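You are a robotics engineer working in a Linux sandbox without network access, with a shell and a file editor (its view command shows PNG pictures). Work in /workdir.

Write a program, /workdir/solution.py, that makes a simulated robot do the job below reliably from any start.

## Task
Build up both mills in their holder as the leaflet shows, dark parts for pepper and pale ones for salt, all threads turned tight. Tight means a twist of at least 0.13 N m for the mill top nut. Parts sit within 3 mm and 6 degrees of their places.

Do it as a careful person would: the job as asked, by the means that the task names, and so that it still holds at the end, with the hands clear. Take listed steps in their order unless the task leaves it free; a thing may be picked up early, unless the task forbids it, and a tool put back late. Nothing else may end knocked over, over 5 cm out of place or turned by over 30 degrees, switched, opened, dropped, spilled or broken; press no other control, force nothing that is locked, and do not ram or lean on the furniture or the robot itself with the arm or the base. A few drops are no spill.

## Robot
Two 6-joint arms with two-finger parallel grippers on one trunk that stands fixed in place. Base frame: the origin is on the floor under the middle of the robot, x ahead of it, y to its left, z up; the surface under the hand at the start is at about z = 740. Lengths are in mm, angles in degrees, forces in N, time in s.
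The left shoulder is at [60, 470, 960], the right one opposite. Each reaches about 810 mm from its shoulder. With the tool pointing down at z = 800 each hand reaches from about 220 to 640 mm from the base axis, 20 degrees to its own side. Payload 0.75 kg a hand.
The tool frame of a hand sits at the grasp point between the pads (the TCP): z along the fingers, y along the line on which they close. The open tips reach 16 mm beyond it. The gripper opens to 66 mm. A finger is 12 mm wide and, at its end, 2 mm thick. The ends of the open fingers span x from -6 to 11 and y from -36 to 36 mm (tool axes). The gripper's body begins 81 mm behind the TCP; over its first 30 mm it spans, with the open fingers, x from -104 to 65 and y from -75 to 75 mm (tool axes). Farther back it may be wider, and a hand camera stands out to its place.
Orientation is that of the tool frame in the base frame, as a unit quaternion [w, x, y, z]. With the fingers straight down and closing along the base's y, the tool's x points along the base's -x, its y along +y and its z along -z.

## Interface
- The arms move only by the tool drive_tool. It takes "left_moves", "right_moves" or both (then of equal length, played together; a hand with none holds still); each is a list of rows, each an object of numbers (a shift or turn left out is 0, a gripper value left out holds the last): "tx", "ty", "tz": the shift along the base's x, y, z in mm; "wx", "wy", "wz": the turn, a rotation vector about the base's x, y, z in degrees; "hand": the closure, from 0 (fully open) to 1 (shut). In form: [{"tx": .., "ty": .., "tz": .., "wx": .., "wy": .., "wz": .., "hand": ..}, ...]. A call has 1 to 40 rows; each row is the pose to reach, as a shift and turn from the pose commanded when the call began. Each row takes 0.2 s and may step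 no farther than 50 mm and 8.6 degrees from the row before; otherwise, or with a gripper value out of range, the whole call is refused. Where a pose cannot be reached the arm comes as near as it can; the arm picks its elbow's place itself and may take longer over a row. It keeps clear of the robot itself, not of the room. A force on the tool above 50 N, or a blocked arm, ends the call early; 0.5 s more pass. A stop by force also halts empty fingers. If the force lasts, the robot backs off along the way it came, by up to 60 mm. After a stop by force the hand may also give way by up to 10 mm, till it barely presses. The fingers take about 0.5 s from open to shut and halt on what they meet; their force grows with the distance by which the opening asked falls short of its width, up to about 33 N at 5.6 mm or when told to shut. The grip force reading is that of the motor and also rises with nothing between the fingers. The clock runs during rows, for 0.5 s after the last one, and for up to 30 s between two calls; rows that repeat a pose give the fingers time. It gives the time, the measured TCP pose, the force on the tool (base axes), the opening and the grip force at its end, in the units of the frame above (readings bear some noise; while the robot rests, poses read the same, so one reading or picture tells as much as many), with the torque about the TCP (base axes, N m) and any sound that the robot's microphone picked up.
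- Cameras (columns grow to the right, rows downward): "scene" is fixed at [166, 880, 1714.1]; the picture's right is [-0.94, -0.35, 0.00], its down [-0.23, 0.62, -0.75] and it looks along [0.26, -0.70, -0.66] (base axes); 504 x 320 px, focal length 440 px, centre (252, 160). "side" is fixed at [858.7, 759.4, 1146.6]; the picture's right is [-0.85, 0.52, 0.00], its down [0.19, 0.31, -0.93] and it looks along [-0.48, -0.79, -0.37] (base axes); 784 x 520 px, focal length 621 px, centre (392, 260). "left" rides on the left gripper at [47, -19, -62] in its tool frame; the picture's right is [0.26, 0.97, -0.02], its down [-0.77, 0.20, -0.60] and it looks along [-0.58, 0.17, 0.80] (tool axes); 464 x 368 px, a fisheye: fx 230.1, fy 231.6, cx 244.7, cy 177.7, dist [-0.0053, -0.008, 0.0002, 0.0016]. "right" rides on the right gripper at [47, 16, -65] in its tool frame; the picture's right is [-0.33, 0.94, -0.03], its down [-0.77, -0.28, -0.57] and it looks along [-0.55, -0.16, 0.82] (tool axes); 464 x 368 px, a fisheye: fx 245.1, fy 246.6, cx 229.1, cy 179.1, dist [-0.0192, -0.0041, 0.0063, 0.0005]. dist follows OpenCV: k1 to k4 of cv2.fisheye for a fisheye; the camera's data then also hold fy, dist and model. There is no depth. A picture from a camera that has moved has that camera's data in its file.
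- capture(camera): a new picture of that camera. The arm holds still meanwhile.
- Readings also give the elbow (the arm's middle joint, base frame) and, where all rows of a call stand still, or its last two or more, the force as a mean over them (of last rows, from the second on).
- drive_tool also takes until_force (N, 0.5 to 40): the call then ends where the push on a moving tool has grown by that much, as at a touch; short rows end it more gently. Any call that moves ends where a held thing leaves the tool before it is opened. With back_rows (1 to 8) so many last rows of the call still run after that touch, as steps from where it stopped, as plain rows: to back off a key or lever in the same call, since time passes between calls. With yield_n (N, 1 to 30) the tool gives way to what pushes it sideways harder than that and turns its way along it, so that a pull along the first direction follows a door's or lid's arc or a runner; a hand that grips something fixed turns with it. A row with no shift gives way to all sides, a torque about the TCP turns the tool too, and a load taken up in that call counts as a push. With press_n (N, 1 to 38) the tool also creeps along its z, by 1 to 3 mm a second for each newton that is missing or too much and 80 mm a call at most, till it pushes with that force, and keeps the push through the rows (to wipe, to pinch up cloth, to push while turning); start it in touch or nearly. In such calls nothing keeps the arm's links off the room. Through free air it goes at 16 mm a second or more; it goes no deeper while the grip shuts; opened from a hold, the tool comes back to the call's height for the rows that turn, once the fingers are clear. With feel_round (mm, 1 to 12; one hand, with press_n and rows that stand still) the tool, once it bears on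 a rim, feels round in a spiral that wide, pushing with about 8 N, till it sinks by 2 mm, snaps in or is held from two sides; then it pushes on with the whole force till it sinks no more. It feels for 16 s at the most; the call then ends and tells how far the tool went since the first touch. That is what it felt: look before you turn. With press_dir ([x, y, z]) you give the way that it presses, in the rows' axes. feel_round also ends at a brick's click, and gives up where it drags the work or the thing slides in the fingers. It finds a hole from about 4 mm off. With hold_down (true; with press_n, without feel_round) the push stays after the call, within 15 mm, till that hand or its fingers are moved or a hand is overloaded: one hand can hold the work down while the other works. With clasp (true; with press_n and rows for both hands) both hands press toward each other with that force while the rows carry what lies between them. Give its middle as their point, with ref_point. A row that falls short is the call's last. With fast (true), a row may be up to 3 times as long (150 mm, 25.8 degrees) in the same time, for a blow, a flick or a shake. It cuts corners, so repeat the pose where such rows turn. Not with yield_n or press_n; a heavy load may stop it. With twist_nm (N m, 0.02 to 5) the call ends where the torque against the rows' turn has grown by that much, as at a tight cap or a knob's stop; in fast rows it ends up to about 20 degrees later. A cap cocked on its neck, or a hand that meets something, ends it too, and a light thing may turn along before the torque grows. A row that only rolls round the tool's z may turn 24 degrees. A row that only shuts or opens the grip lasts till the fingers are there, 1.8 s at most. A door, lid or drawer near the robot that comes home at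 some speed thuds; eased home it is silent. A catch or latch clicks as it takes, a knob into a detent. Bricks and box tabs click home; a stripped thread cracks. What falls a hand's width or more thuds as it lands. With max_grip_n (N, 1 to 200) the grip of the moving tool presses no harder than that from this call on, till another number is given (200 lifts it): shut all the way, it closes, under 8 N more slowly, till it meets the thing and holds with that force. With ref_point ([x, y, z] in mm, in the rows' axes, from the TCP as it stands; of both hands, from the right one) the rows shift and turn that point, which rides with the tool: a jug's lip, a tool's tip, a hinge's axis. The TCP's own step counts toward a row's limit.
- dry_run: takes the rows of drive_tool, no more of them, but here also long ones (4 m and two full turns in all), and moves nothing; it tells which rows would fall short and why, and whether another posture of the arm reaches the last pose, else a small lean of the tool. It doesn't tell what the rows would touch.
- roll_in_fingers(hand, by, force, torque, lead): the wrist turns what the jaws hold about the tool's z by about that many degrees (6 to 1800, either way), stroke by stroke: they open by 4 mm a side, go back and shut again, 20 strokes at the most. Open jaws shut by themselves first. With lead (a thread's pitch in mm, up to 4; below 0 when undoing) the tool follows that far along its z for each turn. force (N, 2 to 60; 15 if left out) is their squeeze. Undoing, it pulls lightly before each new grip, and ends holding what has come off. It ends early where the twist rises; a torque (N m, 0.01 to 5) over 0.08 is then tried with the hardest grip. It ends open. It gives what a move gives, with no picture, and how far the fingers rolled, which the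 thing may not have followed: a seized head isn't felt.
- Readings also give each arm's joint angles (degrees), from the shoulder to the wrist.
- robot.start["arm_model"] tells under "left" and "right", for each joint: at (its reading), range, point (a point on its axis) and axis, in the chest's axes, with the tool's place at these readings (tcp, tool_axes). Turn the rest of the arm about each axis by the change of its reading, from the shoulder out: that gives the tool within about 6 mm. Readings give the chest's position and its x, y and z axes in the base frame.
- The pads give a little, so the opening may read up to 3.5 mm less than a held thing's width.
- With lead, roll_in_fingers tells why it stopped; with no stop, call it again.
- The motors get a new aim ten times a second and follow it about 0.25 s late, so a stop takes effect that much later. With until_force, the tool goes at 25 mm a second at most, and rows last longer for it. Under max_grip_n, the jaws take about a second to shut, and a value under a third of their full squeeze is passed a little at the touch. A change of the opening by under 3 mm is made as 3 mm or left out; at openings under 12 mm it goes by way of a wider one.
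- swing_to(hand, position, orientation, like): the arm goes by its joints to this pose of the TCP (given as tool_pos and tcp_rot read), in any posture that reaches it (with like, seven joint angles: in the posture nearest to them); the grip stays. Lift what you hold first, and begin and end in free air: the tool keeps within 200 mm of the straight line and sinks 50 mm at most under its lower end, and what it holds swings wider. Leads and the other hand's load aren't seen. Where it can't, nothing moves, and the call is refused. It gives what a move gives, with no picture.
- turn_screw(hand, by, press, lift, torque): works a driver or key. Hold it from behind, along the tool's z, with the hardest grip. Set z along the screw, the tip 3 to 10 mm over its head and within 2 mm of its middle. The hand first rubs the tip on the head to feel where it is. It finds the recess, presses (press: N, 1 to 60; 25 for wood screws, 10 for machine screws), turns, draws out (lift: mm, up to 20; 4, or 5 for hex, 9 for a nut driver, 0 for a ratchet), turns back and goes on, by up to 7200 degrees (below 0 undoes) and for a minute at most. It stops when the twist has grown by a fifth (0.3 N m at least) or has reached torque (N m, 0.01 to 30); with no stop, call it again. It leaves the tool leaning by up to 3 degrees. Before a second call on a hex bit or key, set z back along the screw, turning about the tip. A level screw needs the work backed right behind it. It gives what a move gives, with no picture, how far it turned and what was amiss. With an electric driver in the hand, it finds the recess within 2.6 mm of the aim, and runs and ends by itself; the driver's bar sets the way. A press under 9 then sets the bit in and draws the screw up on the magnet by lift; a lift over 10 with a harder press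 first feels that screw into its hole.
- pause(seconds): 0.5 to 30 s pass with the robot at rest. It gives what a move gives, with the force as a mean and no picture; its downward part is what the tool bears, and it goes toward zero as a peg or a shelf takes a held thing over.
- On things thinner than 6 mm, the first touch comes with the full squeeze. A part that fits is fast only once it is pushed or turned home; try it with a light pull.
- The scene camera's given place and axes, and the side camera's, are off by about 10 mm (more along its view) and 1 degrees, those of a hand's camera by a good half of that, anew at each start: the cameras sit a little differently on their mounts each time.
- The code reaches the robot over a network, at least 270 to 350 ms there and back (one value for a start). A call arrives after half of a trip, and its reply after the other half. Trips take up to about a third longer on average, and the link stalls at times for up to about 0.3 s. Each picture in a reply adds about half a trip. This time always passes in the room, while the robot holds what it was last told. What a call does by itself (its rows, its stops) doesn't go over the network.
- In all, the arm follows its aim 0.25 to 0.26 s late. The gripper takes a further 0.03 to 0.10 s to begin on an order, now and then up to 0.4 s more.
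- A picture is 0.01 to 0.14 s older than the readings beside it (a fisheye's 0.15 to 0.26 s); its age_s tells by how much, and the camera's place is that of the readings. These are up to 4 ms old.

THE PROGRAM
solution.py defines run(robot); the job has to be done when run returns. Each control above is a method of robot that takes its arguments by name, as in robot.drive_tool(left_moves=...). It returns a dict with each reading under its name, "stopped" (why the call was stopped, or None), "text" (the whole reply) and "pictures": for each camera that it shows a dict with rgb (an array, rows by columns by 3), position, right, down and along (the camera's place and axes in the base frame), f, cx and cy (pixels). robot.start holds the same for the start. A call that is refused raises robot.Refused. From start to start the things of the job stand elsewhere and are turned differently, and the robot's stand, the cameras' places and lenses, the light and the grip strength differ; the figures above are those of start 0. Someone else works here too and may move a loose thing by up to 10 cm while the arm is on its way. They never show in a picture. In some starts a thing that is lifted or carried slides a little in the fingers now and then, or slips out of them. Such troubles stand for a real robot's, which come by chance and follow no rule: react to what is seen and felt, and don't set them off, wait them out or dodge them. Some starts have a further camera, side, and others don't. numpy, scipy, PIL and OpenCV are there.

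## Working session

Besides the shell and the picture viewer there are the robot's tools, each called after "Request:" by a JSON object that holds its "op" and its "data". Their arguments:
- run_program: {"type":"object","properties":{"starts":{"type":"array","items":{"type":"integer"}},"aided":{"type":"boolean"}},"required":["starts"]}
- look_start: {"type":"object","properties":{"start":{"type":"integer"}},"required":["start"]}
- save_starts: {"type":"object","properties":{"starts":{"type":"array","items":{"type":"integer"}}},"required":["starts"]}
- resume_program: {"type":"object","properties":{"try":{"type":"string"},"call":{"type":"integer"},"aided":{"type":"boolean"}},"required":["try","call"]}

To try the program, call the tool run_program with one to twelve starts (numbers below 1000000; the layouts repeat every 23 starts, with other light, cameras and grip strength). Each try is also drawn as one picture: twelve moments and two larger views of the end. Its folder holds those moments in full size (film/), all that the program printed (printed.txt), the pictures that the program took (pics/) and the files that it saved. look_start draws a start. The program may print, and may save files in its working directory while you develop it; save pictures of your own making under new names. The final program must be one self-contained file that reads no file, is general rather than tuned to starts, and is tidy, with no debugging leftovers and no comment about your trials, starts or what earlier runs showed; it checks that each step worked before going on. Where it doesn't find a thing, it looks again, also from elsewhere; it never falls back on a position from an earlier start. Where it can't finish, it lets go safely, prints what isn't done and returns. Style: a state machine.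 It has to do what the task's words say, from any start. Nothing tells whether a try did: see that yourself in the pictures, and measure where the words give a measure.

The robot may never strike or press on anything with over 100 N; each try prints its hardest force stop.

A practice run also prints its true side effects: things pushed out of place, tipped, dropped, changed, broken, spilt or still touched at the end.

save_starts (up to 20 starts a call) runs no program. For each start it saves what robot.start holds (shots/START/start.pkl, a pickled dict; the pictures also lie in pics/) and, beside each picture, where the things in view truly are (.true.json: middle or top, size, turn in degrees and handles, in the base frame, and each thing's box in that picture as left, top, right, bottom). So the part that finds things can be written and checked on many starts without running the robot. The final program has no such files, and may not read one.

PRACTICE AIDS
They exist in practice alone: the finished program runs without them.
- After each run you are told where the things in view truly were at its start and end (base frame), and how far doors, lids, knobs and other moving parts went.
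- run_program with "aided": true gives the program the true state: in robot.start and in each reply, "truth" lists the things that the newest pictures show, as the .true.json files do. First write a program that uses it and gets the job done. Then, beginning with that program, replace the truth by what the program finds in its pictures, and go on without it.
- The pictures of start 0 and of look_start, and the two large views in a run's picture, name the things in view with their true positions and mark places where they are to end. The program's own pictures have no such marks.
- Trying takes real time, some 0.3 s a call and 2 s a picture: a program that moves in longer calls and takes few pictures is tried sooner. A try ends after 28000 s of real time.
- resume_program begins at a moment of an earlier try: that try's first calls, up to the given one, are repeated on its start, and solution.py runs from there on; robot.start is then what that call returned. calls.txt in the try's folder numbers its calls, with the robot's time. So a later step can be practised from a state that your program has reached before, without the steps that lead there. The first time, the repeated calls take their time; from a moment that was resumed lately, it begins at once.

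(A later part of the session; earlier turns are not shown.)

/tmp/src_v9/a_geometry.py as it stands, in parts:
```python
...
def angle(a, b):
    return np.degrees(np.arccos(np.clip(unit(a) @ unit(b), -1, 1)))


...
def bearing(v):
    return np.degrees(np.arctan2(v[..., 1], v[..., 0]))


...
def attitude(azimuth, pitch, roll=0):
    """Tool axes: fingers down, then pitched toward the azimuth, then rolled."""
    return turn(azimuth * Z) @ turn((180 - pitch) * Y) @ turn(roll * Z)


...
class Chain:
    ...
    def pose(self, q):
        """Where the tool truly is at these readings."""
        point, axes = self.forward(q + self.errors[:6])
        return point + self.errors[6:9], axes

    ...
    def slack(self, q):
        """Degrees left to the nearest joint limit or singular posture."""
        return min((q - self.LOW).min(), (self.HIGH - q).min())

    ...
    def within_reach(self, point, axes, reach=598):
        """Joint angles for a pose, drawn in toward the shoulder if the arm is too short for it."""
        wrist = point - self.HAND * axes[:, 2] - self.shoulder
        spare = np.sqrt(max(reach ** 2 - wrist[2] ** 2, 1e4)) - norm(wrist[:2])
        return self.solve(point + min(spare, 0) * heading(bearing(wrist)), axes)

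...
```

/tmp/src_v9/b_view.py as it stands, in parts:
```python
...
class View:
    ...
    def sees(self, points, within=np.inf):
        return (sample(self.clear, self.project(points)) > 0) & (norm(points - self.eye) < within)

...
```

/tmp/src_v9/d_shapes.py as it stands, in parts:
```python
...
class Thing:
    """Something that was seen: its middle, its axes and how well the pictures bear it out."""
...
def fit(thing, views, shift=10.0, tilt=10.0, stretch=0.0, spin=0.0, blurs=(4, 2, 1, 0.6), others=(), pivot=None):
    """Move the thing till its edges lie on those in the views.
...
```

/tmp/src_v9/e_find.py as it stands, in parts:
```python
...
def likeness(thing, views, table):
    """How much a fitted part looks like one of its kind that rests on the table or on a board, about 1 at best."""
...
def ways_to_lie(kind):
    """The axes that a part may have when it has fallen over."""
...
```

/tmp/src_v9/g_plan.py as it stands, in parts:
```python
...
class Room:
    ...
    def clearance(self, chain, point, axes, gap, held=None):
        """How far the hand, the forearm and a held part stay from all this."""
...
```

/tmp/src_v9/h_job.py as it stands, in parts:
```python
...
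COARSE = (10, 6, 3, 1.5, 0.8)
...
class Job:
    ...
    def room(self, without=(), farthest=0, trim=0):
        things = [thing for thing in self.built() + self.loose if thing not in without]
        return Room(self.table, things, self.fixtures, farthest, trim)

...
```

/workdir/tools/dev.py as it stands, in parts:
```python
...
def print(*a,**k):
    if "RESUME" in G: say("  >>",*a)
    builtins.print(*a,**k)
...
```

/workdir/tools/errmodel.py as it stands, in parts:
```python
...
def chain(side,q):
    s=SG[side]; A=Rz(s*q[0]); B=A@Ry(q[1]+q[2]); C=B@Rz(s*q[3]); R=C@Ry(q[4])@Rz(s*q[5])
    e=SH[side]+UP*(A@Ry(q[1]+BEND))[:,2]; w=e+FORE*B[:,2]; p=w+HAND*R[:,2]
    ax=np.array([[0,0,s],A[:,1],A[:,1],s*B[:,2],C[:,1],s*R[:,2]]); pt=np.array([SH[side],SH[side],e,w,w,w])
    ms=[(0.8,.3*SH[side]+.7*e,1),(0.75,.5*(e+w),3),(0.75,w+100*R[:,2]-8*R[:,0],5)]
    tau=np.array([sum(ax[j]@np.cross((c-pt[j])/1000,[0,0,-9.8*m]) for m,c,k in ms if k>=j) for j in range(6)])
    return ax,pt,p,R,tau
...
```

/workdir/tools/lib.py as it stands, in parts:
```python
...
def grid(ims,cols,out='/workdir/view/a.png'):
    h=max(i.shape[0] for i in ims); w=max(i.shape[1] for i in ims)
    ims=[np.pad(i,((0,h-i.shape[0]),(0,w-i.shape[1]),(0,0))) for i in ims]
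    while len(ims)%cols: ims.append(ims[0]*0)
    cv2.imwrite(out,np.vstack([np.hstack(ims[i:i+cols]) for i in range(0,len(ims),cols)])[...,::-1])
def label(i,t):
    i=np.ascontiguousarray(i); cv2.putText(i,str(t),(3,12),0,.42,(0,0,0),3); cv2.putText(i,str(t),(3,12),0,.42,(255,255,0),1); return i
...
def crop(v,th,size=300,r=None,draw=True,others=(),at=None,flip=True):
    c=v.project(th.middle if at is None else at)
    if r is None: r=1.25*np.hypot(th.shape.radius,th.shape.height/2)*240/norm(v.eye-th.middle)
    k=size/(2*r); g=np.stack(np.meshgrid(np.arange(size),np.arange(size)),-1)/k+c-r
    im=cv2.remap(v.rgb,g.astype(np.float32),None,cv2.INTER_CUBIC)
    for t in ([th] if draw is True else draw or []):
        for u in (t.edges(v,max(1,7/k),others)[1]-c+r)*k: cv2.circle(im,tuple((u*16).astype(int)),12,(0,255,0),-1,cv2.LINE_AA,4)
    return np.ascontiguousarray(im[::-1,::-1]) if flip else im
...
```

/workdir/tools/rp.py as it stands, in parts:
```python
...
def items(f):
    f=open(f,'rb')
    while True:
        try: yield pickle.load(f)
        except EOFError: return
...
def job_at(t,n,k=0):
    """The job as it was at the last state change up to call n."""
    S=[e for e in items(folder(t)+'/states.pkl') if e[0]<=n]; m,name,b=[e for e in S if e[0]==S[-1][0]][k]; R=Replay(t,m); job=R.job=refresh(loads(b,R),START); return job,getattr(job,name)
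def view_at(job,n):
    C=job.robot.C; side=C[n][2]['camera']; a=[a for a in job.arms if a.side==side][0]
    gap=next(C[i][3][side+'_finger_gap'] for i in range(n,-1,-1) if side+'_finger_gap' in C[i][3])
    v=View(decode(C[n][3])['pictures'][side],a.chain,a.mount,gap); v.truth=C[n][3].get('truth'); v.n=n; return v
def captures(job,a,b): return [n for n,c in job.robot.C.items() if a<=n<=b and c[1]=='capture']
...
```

Request:
{"op": "run_program", "data": {"starts": [8,31,54,307,101,18,23,100], "aided": true}}

```text
start 8: the program ran to its end; ended at 483 s after 190 calls; force stops 0; side effects: none; picture: runs/051_start8/film.png
truly, at the start (base frame, mm): mill holder middle [552.0, -46.0, 759.0], turned 120.0 degrees; pepper grinder shaft middle [634.0, 120.0, 829.0], turned -11.0 degrees; pepper grinder ring middle [449.0, 371.0, 753.0], turned -144.0 degrees; mill spring middle [631.0, 210.0, 766.0], turned -50.0 degrees; pepper mill body middle [583.0, 247.0, 803.0], turned -10.0 degrees; shaft guide middle [491.0, 146.0, 761.0], turned 36.0 degrees; pepper mill head middle [425.0, 129.0, 766.0], turned 74.0 degrees; salt grinder shaft middle [593.0, -248.0, 829.0], turned -81.0 degrees; salt grinder ring middle [384.0, -390.0, 758.0], turned 159.0 degrees; mill spring middle [513.0, -242.0, 766.0], turned -83.0 degrees; salt mill body middle [676.0, -301.0, 770.0], turned -104.0 degrees; shaft guide middle [382.0, -319.0, 759.0], turned 50.0 degrees; salt mill head middle [493.0, -303.0, 770.0], turned -58.0 degrees; mill top nut middle [535.0, 348.0, 754.0], turned 27.0 degrees; mill top nut middle [543.0, -433.0, 757.0], turned -17.0 degrees; parts board middle [506.0, -301.0, 755.0], turned -101.0 degrees
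truly, at the end (base frame, mm): mill holder middle [552.0, -46.0, 759.0], turned 120.0 degrees; pepper grinder shaft middle [634.0, 120.0, 829.0], turned -11.0 degrees; pepper grinder ring middle [449.0, 371.0, 753.0], turned -144.0 degrees; mill spring middle [631.0, 210.0, 766.0], turned -50.0 degrees; pepper mill body middle [583.0, 247.0, 803.0], turned -10.0 degrees; shaft guide middle [491.0, 146.0, 761.0], turned 36.0 degrees; pepper mill head middle [425.0, 129.0, 766.0], turned 74.0 degrees; salt grinder shaft middle [593.0, -248.0, 829.0], turned -81.0 degrees; salt grinder ring middle [384.0, -390.0, 758.0], turned 159.0 degrees; mill spring middle [513.0, -242.0, 766.0], turned -83.0 degrees; salt mill body middle [676.0, -301.0, 770.0], turned -104.0 degrees; shaft guide middle [347.0, -280.0, 753.0], turned 19.0 degrees; salt mill head middle [493.0, -303.0, 770.0], turned -58.0 degrees; mill top nut middle [535.0, 348.0, 754.0], turned 27.0 degrees; mill top nut middle [543.0, -433.0, 757.0], turned -17.0 degrees; parts board middle [506.0, -301.0, 755.0], turned -101.0 degrees

start 31: the program ran to its end; ended at 490 s after 190 calls; force stops 0; side effects: none; picture: runs/051_start31/film.png
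truly, at the start (base frame, mm): mill holder middle [552.0, -46.0, 759.0], turned 120.0 degrees; pepper grinder shaft middle [634.0, 120.0, 829.0], turned -11.0 degrees; pepper grinder ring middle [449.0, 371.0, 753.0], turned -144.0 degrees; mill spring middle [631.0, 210.0, 766.0], turned -50.0 degrees; pepper mill body middle [583.0, 247.0, 803.0], turned -10.0 degrees; shaft guide middle [491.0, 146.0, 761.0], turned 36.0 degrees; pepper mill head middle [425.0, 129.0, 766.0], turned 74.0 degrees; salt grinder shaft middle [593.0, -248.0, 829.0], turned -81.0 degrees; salt grinder ring middle [384.0, -390.0, 758.0], turned 159.0 degrees; mill spring middle [513.0, -242.0, 766.0], turned -83.0 degrees; salt mill body middle [688.0, -287.0, 769.0], turned -109.0 degrees; shaft guide middle [382.0, -319.0, 759.0], turned 50.0 degrees; salt mill head middle [493.0, -303.0, 770.0], turned -58.0 degrees; mill top nut middle [535.0, 348.0, 754.0], turned 27.0 degrees; mill top nut middle [544.0, -453.0, 754.0], turned 51.0 degrees; parts board middle [506.0, -301.0, 755.0], turned -101.0 degrees
truly, at the end (base frame, mm): mill holder middle [552.0, -46.0, 759.0], turned 120.0 degrees; pepper grinder shaft middle [634.0, 120.0, 829.0], turned -11.0 degrees; pepper grinder ring middle [449.0, 371.0, 753.0], turned -144.0 degrees; pepper mill body middle [583.0, 247.0, 803.0], turned -10.0 degrees; shaft guide middle [491.0, 146.0, 761.0], turned 36.0 degrees; pepper mill head middle [425.0, 129.0, 766.0], turned 74.0 degrees; salt grinder shaft middle [593.0, -248.0, 829.0], turned -81.0 degrees; salt grinder ring middle [384.0, -390.0, 758.0], turned 159.0 degrees; mill spring middle [513.0, -242.0, 766.0], turned -83.0 degrees; salt mill body middle [688.0, -287.0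, 769.0], turned -109.0 degrees; shaft guide middle [382.0, -319.0, 759.0], turned 50.0 degrees; salt mill head middle [493.0, -303.0, 770.0], turned -58.0 degrees; mill top nut middle [535.0, 348.0, 754.0], turned 27.0 degrees; mill top nut middle [544.0, -453.0, 754.0], turned 51.0 degrees; press base middle [702.0, -536.0, 870.0], turned -112.0 degrees; parts board middle [506.0, -301.0, 755.0], turned -101.0 degrees

start 54: the program ran to its end; ended at 626 s after 248 calls; force stops 0; side effects: none; picture: runs/051_start54/film.png
truly, at the start (base frame, mm): mill holder middle [552.0, -46.0, 759.0], turned 120.0 degrees; pepper grinder shaft middle [634.0, 121.0, 829.0], turned -11.0 degrees; pepper grinder ring middle [448.0, 371.0, 753.0], turned -144.0 degrees; mill spring middle [631.0, 211.0, 766.0], turned -50.0 degrees; pepper mill body middle [582.0, 247.0, 803.0], turned -10.0 degrees; shaft guide middle [491.0, 147.0, 761.0], turned 36.0 degrees; pepper mill head middle [425.0, 129.0, 766.0], turned 74.0 degrees; salt grinder shaft middle [593.0, -247.0, 829.0], turned -81.0 degrees; salt grinder ring middle [384.0, -390.0, 758.0], turned 159.0 degrees; mill spring middle [513.0, -242.0, 766.0], turned -83.0 degrees; salt mill body middle [684.0, -284.0, 769.0], turned -104.0 degrees; shaft guide middle [382.0, -319.0, 759.0], turned 50.0 degrees; salt mill head middle [493.0, -303.0, 770.0], turned -58.0 degrees; mill top nut middle [535.0, 349.0, 754.0], turned 27.0 degrees; mill top nut middle [550.0, -457.0, 754.0], turned 48.0 degrees; parts board middle [507.0, -300.0, 755.0], turned -101.0 degrees
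truly, at the end (base frame, mm): mill holder middle [552.0, -46.0, 759.0], turned 120.0 degrees; pepper grinder shaft middle [634.0, 121.0, 829.0], turned -11.0 degrees; pepper grinder ring middle [448.0, 371.0, 753.0], turned -144.0 degrees; mill spring middle [631.0, 211.0, 766.0], turned -50.0 degrees; pepper mill body middle [582.0, 247.0, 803.0], turned -10.0 degrees; shaft guide middle [491.0, 147.0, 761.0], turned 36.0 degrees; pepper mill head middle [425.0, 129.0, 766.0], turned 74.0 degrees; salt grinder shaft middle [593.0, -248.0, 829.0], turned -81.0 degrees; salt grinder ring middle [331.0, -402.0, 753.0], turned 129.0 degrees; mill spring middle [513.0, -242.0, 766.0], turned -83.0 degrees; salt mill body middle [684.0, -284.0, 769.0], turned -104.0 degrees; shaft guide middle [382.0, -319.0, 759.0], turned 50.0 degrees; salt mill head middle [493.0, -303.0, 770.0], turned -58.0 degrees; mill top nut middle [337.0, -133.0, 754.0], turned -18.0 degrees; mill top nut middle [550.0, -457.0, 754.0], turned 48.0 degrees; parts board middle [507.0, -300.0, 755.0], turned -101.0 degrees

start 307: the program ran to its end; ended at 477 s after 190 calls; force stops 0; side effects: none; picture: runs/051_start307/film.png
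truly, at the start (base frame, mm): mill holder middle [552.0, -46.0, 759.0], turned 120.0 degrees; pepper grinder shaft middle [634.0, 120.0, 829.0], turned -11.0 degrees; pepper grinder ring middle [449.0, 371.0, 753.0], turned -144.0 degrees; mill spring middle [631.0, 210.0, 766.0], turned -50.0 degrees; pepper mill body middle [583.0, 247.0, 803.0], turned -10.0 degrees; shaft guide middle [491.0, 146.0, 761.0], turned 36.0 degrees; pepper mill head middle [425.0, 129.0, 766.0], turned 74.0 degrees; salt grinder shaft middle [593.0, -248.0, 829.0], turned -81.0 degrees; salt grinder ring middle [384.0, -390.0, 758.0], turned 159.0 degrees; mill spring middle [513.0, -242.0, 766.0], turned -83.0 degrees; salt mill body middle [670.0, -335.0, 769.0], turned 161.0 degrees; shaft guide middle [382.0, -319.0, 759.0], turned 50.0 degrees; salt mill head middle [493.0, -303.0, 770.0], turned -58.0 degrees; mill top nut middle [535.0, 348.0, 754.0], turned 27.0 degrees; mill top nut middle [547.0, -454.0, 754.0], turned 67.0 degrees; parts board middle [563.0, 192.0, 755.0], turned -93.0 degrees
truly, at the end (base frame, mm): mill holder middle [552.0, -46.0, 759.0], turned 120.0 degrees; pepper grinder shaft middle [634.0, 120.0, 829.0], turned -11.0 degrees; pepper grinder ring middle [449.0, 371.0, 753.0], turned -144.0 degrees; mill spring middle [631.0, 210.0, 766.0], turned -50.0 degrees; pepper mill body middle [583.0, 247.0, 803.0], turned -10.0 degrees; shaft guide middle [491.0, 146.0, 761.0], turned 36.0 degrees; pepper mill head middle [425.0, 129.0, 766.0], turned 74.0 degrees; salt grinder shaft middle [593.0, -248.0, 829.0], turned -81.0 degrees; salt grinder ring middle [384.0, -390.0, 758.0], turned 159.0 degrees; mill spring middle [513.0, -242.0, 766.0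], turned -83.0 degrees; salt mill body middle [670.0, -335.0, 769.0], turned 161.0 degrees; shaft guide middle [382.0, -319.0, 759.0], turned 50.0 degrees; salt mill head middle [493.0, -303.0, 770.0], turned -58.0 degrees; mill top nut middle [535.0, 348.0, 754.0], turned 27.0 degrees; mill top nut middle [547.0, -454.0, 754.0], turned 67.0 degrees; press base middle [702.0, -536.0, 870.0], turned -112.0 degrees

start 101: the program ran to its end; ended at 308 s after 128 calls; force stops 0; side effects: none; picture: runs/051_start101/film.png
truly, at the start (base frame, mm): mill holder middle [534.0, -18.0, 764.0], turned 158.0 degrees; pepper grinder shaft middle [595.0, 180.0, 833.0], turned -36.0 degrees; pepper grinder ring middle [483.0, 381.0, 757.0], turned -1.0 degrees; mill spring middle [421.0, 185.0, 771.0], turned -104.0 degrees; pepper mill body middle [372.0, 363.0, 800.0], turned 110.0 degrees; shaft guide middle [453.0, 307.0, 765.0], turned 51.0 degrees; pepper mill head middle [471.0, 222.0, 774.0], turned 124.0 degrees; salt grinder shaft middle [622.0, -232.0, 833.0], turned 57.0 degrees; salt grinder ring middle [668.0, -380.0, 757.0], turned -178.0 degrees; mill spring middle [625.0, -303.0, 771.0], turned 38.0 degrees; salt mill body middle [557.0, -384.0, 807.0], turned -122.0 degrees; shaft guide middle [459.0, -222.0, 765.0], turned 126.0 degrees; salt mill head middle [531.0, -300.0, 774.0], turned -175.0 degrees; mill top nut middle [427.0, 110.0, 766.0], turned -18.0 degrees; mill top nut middle [414.0, -250.0, 759.0], turned 74.0 degrees; parts board middle [507.0, 228.0, 760.0], turned -77.0 degrees
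truly, at the end (base frame, mm): mill holder middle [534.0, -18.0, 764.0], turned 158.0 degrees; pepper grinder shaft middle [595.0, 180.0, 833.0], turned -36.0 degrees; pepper grinder ring middle [483.0, 381.0, 757.0], turned -1.0 degrees; mill spring middle [421.0, 185.0, 771.0], turned -104.0 degrees; pepper mill body middle [372.0, 363.0, 800.0], turned 110.0 degrees; shaft guide middle [453.0, 307.0, 765.0], turned 51.0 degrees; pepper mill head middle [471.0, 222.0, 774.0], turned 124.0 degrees; salt grinder shaft middle [622.0, -232.0, 833.0], turned 57.0 degrees; salt grinder ring middle [668.0, -380.0, 757.0], turned -178.0 degrees; mill spring middle [625.0, -303.0, 771.0], turned 38.0 degrees; salt mill body middle [557.0, -384.0, 807.0], turned -122.0 degrees; shaft guide middle [459.0, -222.0, 765.0], turned 126.0 degrees; salt mill head middle [531.0, -300.0, 774.0], turned -175.0 degrees; mill top nut middle [427.0, 110.0, 766.0], turned -18.0 degrees; mill top nut middle [414.0, -250.0, 759.0], turned 74.0 degrees; parts board middle [543.0, -293.0, 760.0], turned -94.0 degrees

start 18: the program ran to its end; ended at 433 s after 181 calls; force stops 0; side effects: none; picture: runs/051_start18/film.png
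truly, at the start (base frame, mm): mill holder middle [557.0, -3.0, 745.0], turned -95.0 degrees; pepper grinder shaft middle [613.0, -179.0, 816.0], turned -76.0 degrees; pepper grinder ring middle [466.0, 240.0, 746.0], turned 15.0 degrees; mill spring middle [611.0, 389.0, 744.0], turned 121.0 degrees; pepper mill body middle [491.0, -356.0, 790.0], turned 99.0 degrees; shaft guide middle [487.0, 422.0, 739.0], turned 84.0 degrees; pepper mill head middle [612.0, -310.0, 756.0], turned 90.0 degrees; salt grinder shaft middle [585.0, 177.0, 816.0], turned -173.0 degrees; salt grinder ring middle [563.0, -252.0, 746.0], turned -25.0 degrees; mill spring middle [507.0, -131.0, 744.0], turned -170.0 degrees; salt mill body middle [504.0, 170.0, 790.0], turned 17.0 degrees; shaft guide middle [464.0, -271.0, 747.0], turned -104.0 degrees; salt mill head middle [494.0, 356.0, 756.0], turned 50.0 degrees; mill top nut middle [436.0, 186.0, 747.0], turned -140.0 degrees; mill top nut middle [648.0, -370.0, 741.0], turned 54.0 degrees; parts board middle [515.0, 253.0, 741.0], turned -96.0 degrees
truly, at the end (base frame, mm): mill holder middle [557.0, -3.0, 745.0], turned -95.0 degrees; pepper grinder shaft middle [613.0, -179.0, 816.0], turned -76.0 degrees; pepper grinder ring middle [466.0, 240.0, 746.0], turned 15.0 degrees; mill spring middle [611.0, 389.0, 744.0], turned 121.0 degrees; pepper mill body middle [491.0, -356.0, 790.0], turned 99.0 degrees; shaft guide middle [487.0, 422.0, 739.0], turned 84.0 degrees; pepper mill head middle [612.0, -310.0, 756.0], turned 90.0 degrees; salt grinder shaft middle [585.0, 177.0, 816.0], turned -173.0 degrees; salt grinder ring middle [563.0, -252.0, 746.0], turned -25.0 degrees; mill spring middle [507.0, -131.0, 744.0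], turned -170.0 degrees; salt mill body middle [504.0, 171.0, 790.0], turned 17.0 degrees; shaft guide middle [464.0, -271.0, 747.0], turned -104.0 degrees; salt mill head middle [494.0, 356.0, 756.0], turned 50.0 degrees; mill top nut middle [335.0, -145.0, 739.0], turned 115.0 degrees; mill top nut middle [648.0, -370.0, 741.0], turned 54.0 degrees; parts board middle [552.0, -262.0, 741.0], turned -79.0 degrees

start 23: the program ran to its end; ended at 405 s after 158 calls; force stops 0; side effects: none; picture: runs/051_start23/film.png
truly, at the start (base frame, mm): mill holder middle [540.0, -108.0, 754.0], turned 165.0 degrees; pepper grinder shaft middle [628.0, 99.0, 821.0], turned -120.0 degrees; pepper grinder ring middle [652.0, 339.0, 747.0], turned 70.0 degrees; mill spring middle [560.0, 320.0, 753.0], turned -175.0 degrees; pepper mill body middle [623.0, 160.0, 796.0], turned 171.0 degrees; shaft guide middle [497.0, 309.0, 748.0], turned -5.0 degrees; pepper mill head middle [532.0, -421.0, 764.0], turned 67.0 degrees; salt grinder shaft middle [608.0, -264.0, 821.0], turned -167.0 degrees; salt grinder ring middle [412.0, -219.0, 747.0], turned -142.0 degrees; mill spring middle [661.0, -253.0, 753.0], turned 31.0 degrees; salt mill body middle [521.0, -325.0, 796.0], turned 31.0 degrees; shaft guide middle [620.0, -449.0, 752.0], turned 134.0 degrees; salt mill head middle [531.0, 159.0, 764.0], turned 104.0 degrees; mill top nut middle [443.0, 285.0, 749.0], turned 145.0 degrees; mill top nut middle [480.0, -268.0, 756.0], turned -58.0 degrees; parts board middle [539.0, -334.0, 750.0], turned -86.0 degrees
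truly, at the end (base frame, mm): mill holder middle [540.0, -108.0, 754.0], turned 165.0 degrees; pepper grinder shaft middle [628.0, 99.0, 821.0], turned -120.0 degrees; pepper grinder ring middle [652.0, 339.0, 747.0], turned 70.0 degrees; mill spring middle [560.0, 320.0, 753.0], turned -175.0 degrees; pepper mill body middle [623.0, 160.0, 796.0], turned 171.0 degrees; shaft guide middle [497.0, 309.0, 748.0], turned -5.0 degrees; pepper mill head middle [532.0, -421.0, 764.0], turned 67.0 degrees; salt grinder shaft middle [608.0, -264.0, 821.0], turned -167.0 degrees; salt grinder ring middle [412.0, -219.0, 747.0], turned -142.0 degrees; mill spring middle [661.0, -253.0, 753.0], turned 31.0 degrees; salt mill body middle [521.0, -325.0, 796.0], turned 31.0 degrees; shaft guide middle [620.0, -449.0, 752.0], turned 134.0 degrees; salt mill head middle [531.0, 159.0, 764.0], turned 104.0 degrees; mill top nut middle [443.0, 285.0, 749.0], turned 145.0 degrees; mill top nut middle [480.0, -268.0, 756.0], turned -58.0 degrees; parts board middle [539.0, -334.0, 750.0], turned -86.0 degrees

start 100: the program ran to its end; ended at 489 s after 190 calls; force stops 0; side effects: none; picture: runs/051_start100/film.png
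truly, at the start (base frame, mm): mill holder middle [552.0, -46.0, 759.0], turned 120.0 degrees; pepper grinder shaft middle [634.0, 120.0, 829.0], turned -11.0 degrees; pepper grinder ring middle [449.0, 371.0, 753.0], turned -144.0 degrees; mill spring middle [631.0, 210.0, 766.0], turned -50.0 degrees; pepper mill body middle [583.0, 247.0, 803.0], turned -10.0 degrees; shaft guide middle [491.0, 146.0, 761.0], turned 36.0 degrees; pepper mill head middle [425.0, 129.0, 767.0], turned 74.0 degrees; salt grinder shaft middle [593.0, -248.0, 829.0], turned -81.0 degrees; salt grinder ring middle [384.0, -390.0, 758.0], turned 159.0 degrees; mill spring middle [513.0, -242.0, 766.0], turned -83.0 degrees; salt mill body middle [683.0, -284.0, 770.0], turned -106.0 degrees; shaft guide middle [382.0, -319.0, 759.0], turned 50.0 degrees; salt mill head middle [493.0, -303.0, 770.0], turned -58.0 degrees; mill top nut middle [535.0, 348.0, 754.0], turned 27.0 degrees; mill top nut middle [539.0, -461.0, 754.0], turned 57.0 degrees; parts board middle [506.0, -301.0, 755.0], turned -101.0 degrees
truly, at the end (base frame, mm): mill holder middle [552.0, -46.0, 759.0], turned 120.0 degrees; pepper grinder shaft middle [634.0, 120.0, 829.0], turned -11.0 degrees; pepper grinder ring middle [449.0, 371.0, 753.0], turned -144.0 degrees; mill spring middle [631.0, 210.0, 766.0], turned -50.0 degrees; pepper mill body middle [583.0, 247.0, 803.0], turned -10.0 degrees; shaft guide middle [491.0, 146.0, 761.0], turned 36.0 degrees; pepper mill head middle [425.0, 129.0, 767.0], turned 74.0 degrees; salt grinder shaft middle [593.0, -248.0, 829.0], turned -81.0 degrees; salt grinder ring middle [384.0, -390.0, 758.0], turned 159.0 degrees; mill spring middle [513.0, -242.0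, 766.0], turned -83.0 degrees; salt mill body middle [683.0, -284.0, 770.0], turned -106.0 degrees; shaft guide middle [382.0, -319.0, 759.0], turned 50.0 degrees; salt mill head middle [493.0, -303.0, 770.0], turned -58.0 degrees; mill top nut middle [535.0, 348.0, 754.0], turned 27.0 degrees; mill top nut middle [539.0, -461.0, 754.0], turned 57.0 degrees; press base middle [702.0, -536.0, 870.0], turned -112.0 degrees
```

```bash
cd /workdir; for d in runs/051_*; do echo $d; grep "ROUND\|no plan\|trouble\|>>\|Error" $d/dev.txt | tr '\n' ';'; echo; done
cat > tools/t_round.py <<'E'
from rp import *
def cases(g='051_*'):
    for d in sorted(glob.glob('/workdir/runs/'+g)):
        t=d.split('/')[-1]; job,_=job_at(t,999,-1)
        for l in open(d+'/dev.txt'):
            if l.startswith('ROUND'):
                _,a,b,k,x,y,z,tilt=l.split(); V=[view_at(job,c) for c in captures(job,int(a)+1,int(b))]
                yield t[4:],job,k,np.array([x,y,z],float),float(tilt),V
E
tools/py <<'E'
from t_round import *
ims=[]
for t,job,k,c,tilt,V in cases():
    if k=='nut' and 20<tilt<170 or (t=='start101' and tilt>170):
        th=Thing('nut',c-[0,2,3],np.eye(3),1)
        ims+=[label(crop(v,th,130,r=45,draw=False,flip=False),f'{t} {tilt}') for v in V]+[np.zeros((130,130,3),np.uint8)]*(10-len(V))
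grid(ims,10)
E
```

```text
runs/051_start100
ROUND 66 96 ring 384.0 -390.0 758.0 22;ROUND 96 126 guide 382.0 -319.0 759.0 24;ROUND 128 158 nut 535.0 348.0 754.0 0;ROUND 160 190 nut 539.0 -461.0 754.0 180;no plan;
runs/051_start101
ROUND 66 96 nut 427.0 110.0 766.0 0;ROUND 98 128 nut 414.0 -250.0 759.0 0;no plan;no plan;
runs/051_start18
ROUND 66 95 nut 436.0 186.0 747.0 0;trouble no clear way for the hand;ROUND 97 123 nut 648.0 -370.0 741.0 14;ROUND 151 181 nut 335.0 -145.0 739.0 0;
runs/051_start23
trouble no clear way for the hand;ROUND 66 94 guide 620.0 -449.0 752.0 15;ROUND 96 126 nut 443.0 285.0 749.0 0;ROUND 128 158 nut 480.0 -268.0 756.0 0;no plan;no plan;
runs/051_start307
ROUND 66 96 ring 384.0 -390.0 758.0 22;ROUND 96 126 guide 382.0 -319.0 759.0 24;ROUND 128 158 nut 535.0 348.0 754.0 0;ROUND 160 190 nut 547.0 -454.0 754.0 180;no plan;
runs/051_start31
ROUND 66 96 ring 384.0 -390.0 758.0 22;ROUND 96 126 guide 382.0 -319.0 759.0 24;ROUND 128 158 nut 535.0 348.0 754.0 0;ROUND 160 190 nut 544.0 -453.0 754.0 180;no plan;
runs/051_start54
ROUND 66 96 ring 384.0 -390.0 758.0 22;ROUND 96 126 guide 382.0 -319.0 759.0 24;ROUND 128 158 nut 535.0 349.0 754.0 0;ROUND 160 189 nut 550.0 -457.0 754.0 180;ROUND 218 248 nut 337.0 -133.0 754.0 0;
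runs/051_start8
ROUND 66 96 ring 384.0 -390.0 758.0 22;ROUND 96 126 guide 382.0 -319.0 759.0 24;ROUND 128 158 nut 535.0 348.0 754.0 0;ROUND 160 190 nut 543.0 -433.0 757.0 83;no plan;
```

View /workdir/view/a.png

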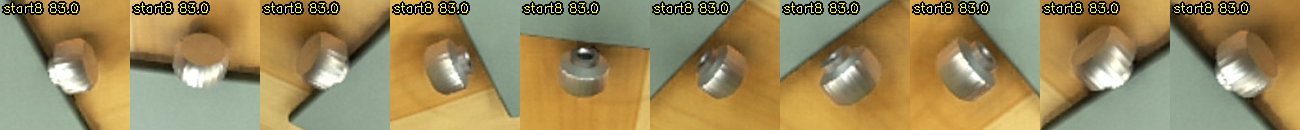

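```bash
cd /workdir; tools/py <<'E'
from t_round import *
import time
for t,job,k,c,tilt,V in cases():
    if t in('start31','start307') and tilt<30: continue
    out=f'{t} {k} {tilt:.0f} n{len(V)}:'
    for sel in (V[:6],V[6:]):
        sel=[v for v in sel if v.sees(c)]; t0=time.time()
        F=[fit(Thing(k,c-[1,2,3],w,job.holder.scale),sel,3,8,blurs=COARSE) for w in [np.eye(3)]+ways_to_lie(k)]
        L=[likeness(f,sel,job.table) for f in F]; o=np.argsort(L)[::-1]; b=F[o[0]]
        s=next(i for i in o if angle(F[i].axis,b.axis)>30)
        out+=f' | {len(sel)} best {b.tilt:.0f} {L[o[0]]:.2f} m{b.margin:.2f} next {F[s].tilt:.0f} {L[s]:.2f} m{F[s].margin:.2f} {time.time()-t0:.0f}s'
    print(out)
E
```

```text
start100 ring 22 n10: | 6 best 22 0.96 m0.33 next 31 0.27 m0.10 1s | 4 best 22 0.95 m0.32 next 22 0.32 m0.12 1s
start100 guide 24 n10: | 6 best 24 1.03 m0.32 next 157 0.22 m0.23 1s | 4 best 23 0.84 m0.26 next 160 0.15 m0.19 1s
start100 nut 0 n10: | 6 best 1 1.57 m0.40 next 31 0.74 m0.20 1s | 4 best 1 1.29 m0.33 next 41 0.53 m0.15 1s
start100 nut 180 n10: | 6 best 177 1.16 m0.21 next 43 0.61 m0.17 1s | 4 best 178 1.13 m0.16 next 18 0.36 m0.14 1s
start101 nut 0 n10: | 6 best 0 1.38 m0.35 next 63 0.66 m0.15 1s | 4 best 3 1.13 m0.30 next 46 0.59 m0.18 1s
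start101 nut 0 n10: | 6 best 2 1.42 m0.36 next 58 0.64 m0.18 1s | 4 best 1 1.55 m0.39 next 69 0.65 m0.16 1s
start18 nut 0 n10: | 6 best 3 0.72 m0.25 next 33 0.45 m0.17 1s | 4 best 1 0.86 m0.23 next 45 0.36 m0.11 1s
start18 nut 14 n9: | 6 best 17 0.98 m0.30 next 44 0.64 m0.22 1s | 3 best 6 0.65 m0.24 next 36 0.53 m0.21 1s
start18 nut 0 n10: | 6 best 1 1.63 m0.41 next 61 0.71 m0.18 1s | 4 best 1 1.47 m0.37 next 62 0.63 m0.16 1s
start23 guide 15 n9: | 6 best 15 1.17 m0.36 next 125 0.07 m0.07 1s | 3 best 15 1.06 m0.32 next 130 0.17 m0.10 1s
start23 nut 0 n10: | 6 best 2 1.20 m0.31 next 77 0.56 m0.14 1s | 4 best 8 0.80 m0.21 next 70 0.47 m0.12 1s
start23 nut 0 n10: | 6 best 1 1.10 m0.31 next 30 0.50 m0.15 1s | 4 best 0 1.28 m0.33 next 33 0.56 m0.15 1s
start307 nut 180 n10: | 6 best 177 1.17 m0.23 next 18 0.56 m0.20 1s | 4 best 179 1.21 m0.19 next 18 0.60 m0.19 1s
start31 nut 180 n10: | 6 best 176 0.79 m0.17 next 16 0.46 m0.15 1s | 4 best 178 0.90 m0.15 next 17 0.43 m0.16 1s
start54 ring 22 n10: | 6 best 10 0.02 m0.02 next 33 0.00 m0.03 1s | 4 best 5 0.04 m0.03 next 76 0.01 m0.06 1s
start54 guide 24 n10: | 6 best 24 1.03 m0.32 next 157 0.17 m0.22 1s | 4 best 23 0.94 m0.29 next 137 0.16 m0.10 1s
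start54 nut 0 n10: | 6 best 1 1.18 m0.30 next 82 0.53 m0.14 1s | 4 best 1 0.99 m0.25 next 29 0.45 m0.14 1s
start54 nut 180 n10: | 6 best 177 1.20 m0.21 next 44 0.60 m0.17 1s | 4 best 179 0.89 m0.14 next 18 0.38 m0.15 1s
start54 nut 0 n10: | 6 best 1 1.21 m0.31 next 82 0.53 m0.14 1s | 4 best 0 0.78 m0.20 next 47 0.42 m0.12 1s
start8 ring 22 n10: | 6 best 22 1.14 m0.39 next 31 0.35 m0.13 1s | 4 best 22 0.96 m0.33 next 24 0.38 m0.14 1s
start8 guide 24 n10: | 6 best 15 0.03 m0.03 next 23 0.01 m0.02 1s | 4 best 17 0.01 m0.02 next 25 -0.00 m0.02 1s
start8 nut 0 n10: | 6 best 1 1.49 m0.38 next 60 0.72 m0.18 1s | 4 best 1 1.35 m0.34 next 62 0.71 m0.16 1s
start8 nut 83 n10: | 6 best 83 0.75 m0.20 next 2 0.58 m0.16 1s | 4 best 82 0.86 m0.19 next 23 0.63 m0.17 1s
```

```bash
cd /workdir; cat runs/04[0-8]_*/dev.txt runs/03*/dev.txt 2>/dev/null | awk '/fit [0-9]+ pick /{k=$4; getline; if($1=="likeness") print k,$2,$4}' | python3 -c "
import sys,collections,numpy as np
D=collections.defaultdict(list)
for l in sys.stdin:
    k,v,t=l.split(); D[k].append((float(v),float(t)))
for k,v in D.items():
    v=np.array(v); print(k,len(v),np.percentile(v[:,0],[2,10,25,50]).round(2),'<.7',(v[:,0]<.7).sum(),'<1',(v[:,0]<1).sum(),'tilt>40',(v[:,1]>40).sum())
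"; cat tools/ed.py
```

```text
shaft 81 [0.88 0.99 1.17 1.38] <.7 1 <1 9 tilt>40 0
ring 79 [0.51 1.07 1.22 1.44] <.7 3 <1 6 tilt>40 0
spring 78 [0.37 0.78 0.87 1.  ] <.7 4 <1 37 tilt>40 1
body 100 [1.1  1.29 1.47 1.65] <.7 2 <1 2 tilt>40 23
guide 75 [0.89 1.2  1.32 1.4 ] <.7 1 <1 2 tilt>40 0
head 74 [0.96 1.08 1.15 1.22] <.7 1 <1 3 tilt>40 0
nut 111 [0.3  0.45 0.68 1.28] <.7 29 <1 44 tilt>40 11
def sub(f,a,b,new):
    f='/workdir/src/'+f+'.py'*('.' not in f); s=open(f).read(); assert s.count(a)==1,(a,s.count(a)); i=s.index(a); j=s.index(b,i+1) if b else len(s); open(f,'w').write(s[:i]+new+s[j:])
def rep(f,a,new):
    f='/workdir/src/'+f+'.py'*('.' not in f); s=open(f).read(); assert s.count(a)==1,(a,s.count(a)); open(f,'w').write(s.replace(a,new))
```

```bash
cd /workdir; grep -n "def passes" -A12 src/a_geometry.py; grep -n "def slack" -A10 src/a_geometry.py; tools/py <<'E'
for t,c in(('051_start18',[648,-370,741.]),('051_start23',[620,-449,752.])):
    job,_=job_at(t,999,-1); c=np.array(c); arm=job.arms[1]
    for rad,rolls in((55,range(-150,151,60)),(15,(135,45,-45,-135))):
        for roll in rolls:
            axes=attitude(bearing(c-arm.chain.shoulder),0,roll); point=c+axes@[rad,0,-45]; room=job.room(farthest=point[0])
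            P=[arm.chain.within_reach(point + rise * Z, axes) for rise in range(0, 100, 10)]
            print(t,rad,roll,[round(room.clearance(arm.chain,*arm.chain.pose(q),66)) for q in P[::3]],round(arm.chain.slack(P[0])),P[0])
E
```

```text
127:    def passes(self, q, wrist):
128-        """Whether the arm can pass through this posture, with its wrist bent by so many degrees at least."""
129-        return (q > [-172, -102, 12, -172, wrist, -172]).all() and (q < self.STOPS + 0.5).all()
130-
131-    def within_reach(self, point, axes, reach=598):
132-        """Joint angles for a pose, drawn in toward the shoulder if the arm is too short for it."""
133-        wrist = point - self.HAND * axes[:, 2] - self.shoulder
134-        spare = np.sqrt(max(reach ** 2 - wrist[2] ** 2, 1e4)) - norm(wrist[:2])
135-        return self.solve(point + min(spare, 0) * heading(bearing(wrist)), axes)
136-
137-    def between(self, start, end, step, degrees):
138-        """Joint angles from start (left out) to end, with the tool's steps kept this small."""
139-        poses = [self.forward(q) for q in np.linspace(start, end, 7)]
123:    def slack(self, q):
124-        """Degrees left to the nearest joint limit or singular posture."""
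125-        return min((q - self.LOW).min(), (self.HIGH - q).min())
126-
127-    def passes(self, q, wrist):
128-        """Whether the arm can pass through this posture, with its wrist bent by so many degrees at least."""
129-        return (q > [-172, -102, 12, -172, wrist, -172]).all() and (q < self.STOPS + 0.5).all()
130-
131-    def within_reach(self, point, axes, reach=598):
132-        """Joint angles for a pose, drawn in toward the shoulder if the arm is too short for it."""
133-        wrist = point - self.HAND * axes[:, 2] - self.shoulder
051_start18 55 -150 [-15, -13, -10, -5] 3 [   7.    65.8   32.2    1.8   80.5 -153.8]
051_start18 55 -90 [-11, -17, -10, -6] 3 [  4.2  65.8  32.1   1.8  80.5 -96.6]
051_start18 55 -30 [12, 12, 12, 12] 18 [  6.6  50.9  61.9   1.8  65.7 -34.2]
051_start18 55 30 [-1, 20, 20, 24] 18 [12.3 50.9 61.9  1.8 65.7 31.6]
051_start18 55 90 [-2, 20, 21, 27] 3 [14.7 65.7 32.4  1.8 80.4 94. ]
051_start18 55 150 [-1, 17, 19, 22] 3 [ 11.9  65.7  32.3   1.8  80.4 151.1]
051_start18 15 135 [1, 2, 5, 9] 3 [ 10.5  65.8  32.3   1.8  80.5 134.7]
051_start18 15 45 [-15, -10, -15, 13] 8 [10.5 60.9 42.   1.8 75.6 44.7]
051_start18 15 -45 [-6, -6, -6, 3] 8 [  8.4  60.9  42.    1.8  75.6 -47.4]
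051_start18 15 -135 [0, 2, 4, 8] 3 [   8.4   65.8   32.2    1.8   80.5 -137.3]
051_start23 55 -150 [-16, -13, -10, -4] 3 [  -1.    65.1   31.2    1.8   84.  -158.4]
051_start23 55 -90 [-5, -11, -11, -5] 15 [  -4.    53.5   54.2    1.8   72.5 -101.4]
051_start23 55 -30 [11, 11, 11, 11] 26 [ -1.5  42.9  74.9   1.8  62.5 -38.9]
051_start23 55 30 [14, 30, 30, 30] 26 [ 4.7 42.9 74.9  1.8 62.4 27.3]
051_start23 55 90 [18, 32, 32, 32] 15 [ 7.2 53.5 54.3  1.8 72.5 89.8]
051_start23 55 150 [9, 11, 14, 17] 3 [  4.2  65.1  31.2   1.8  84.  146.8]
051_start23 15 135 [18, 18, 18, 19] 13 [  2.7  55.7  50.    1.8  74.6 130.3]
051_start23 15 45 [5, 5, 5, 17] 18 [ 2.7 50.3 60.5  1.8 69.5 40.3]
051_start23 15 -45 [18, 18, 18, 19] 18 [  0.5  50.3  60.5   1.8  69.5 -51.9]
051_start23 15 -135 [17, 17, 17, 17] 13 [   0.5   55.7   50.     1.8   74.6 -141.9]
```

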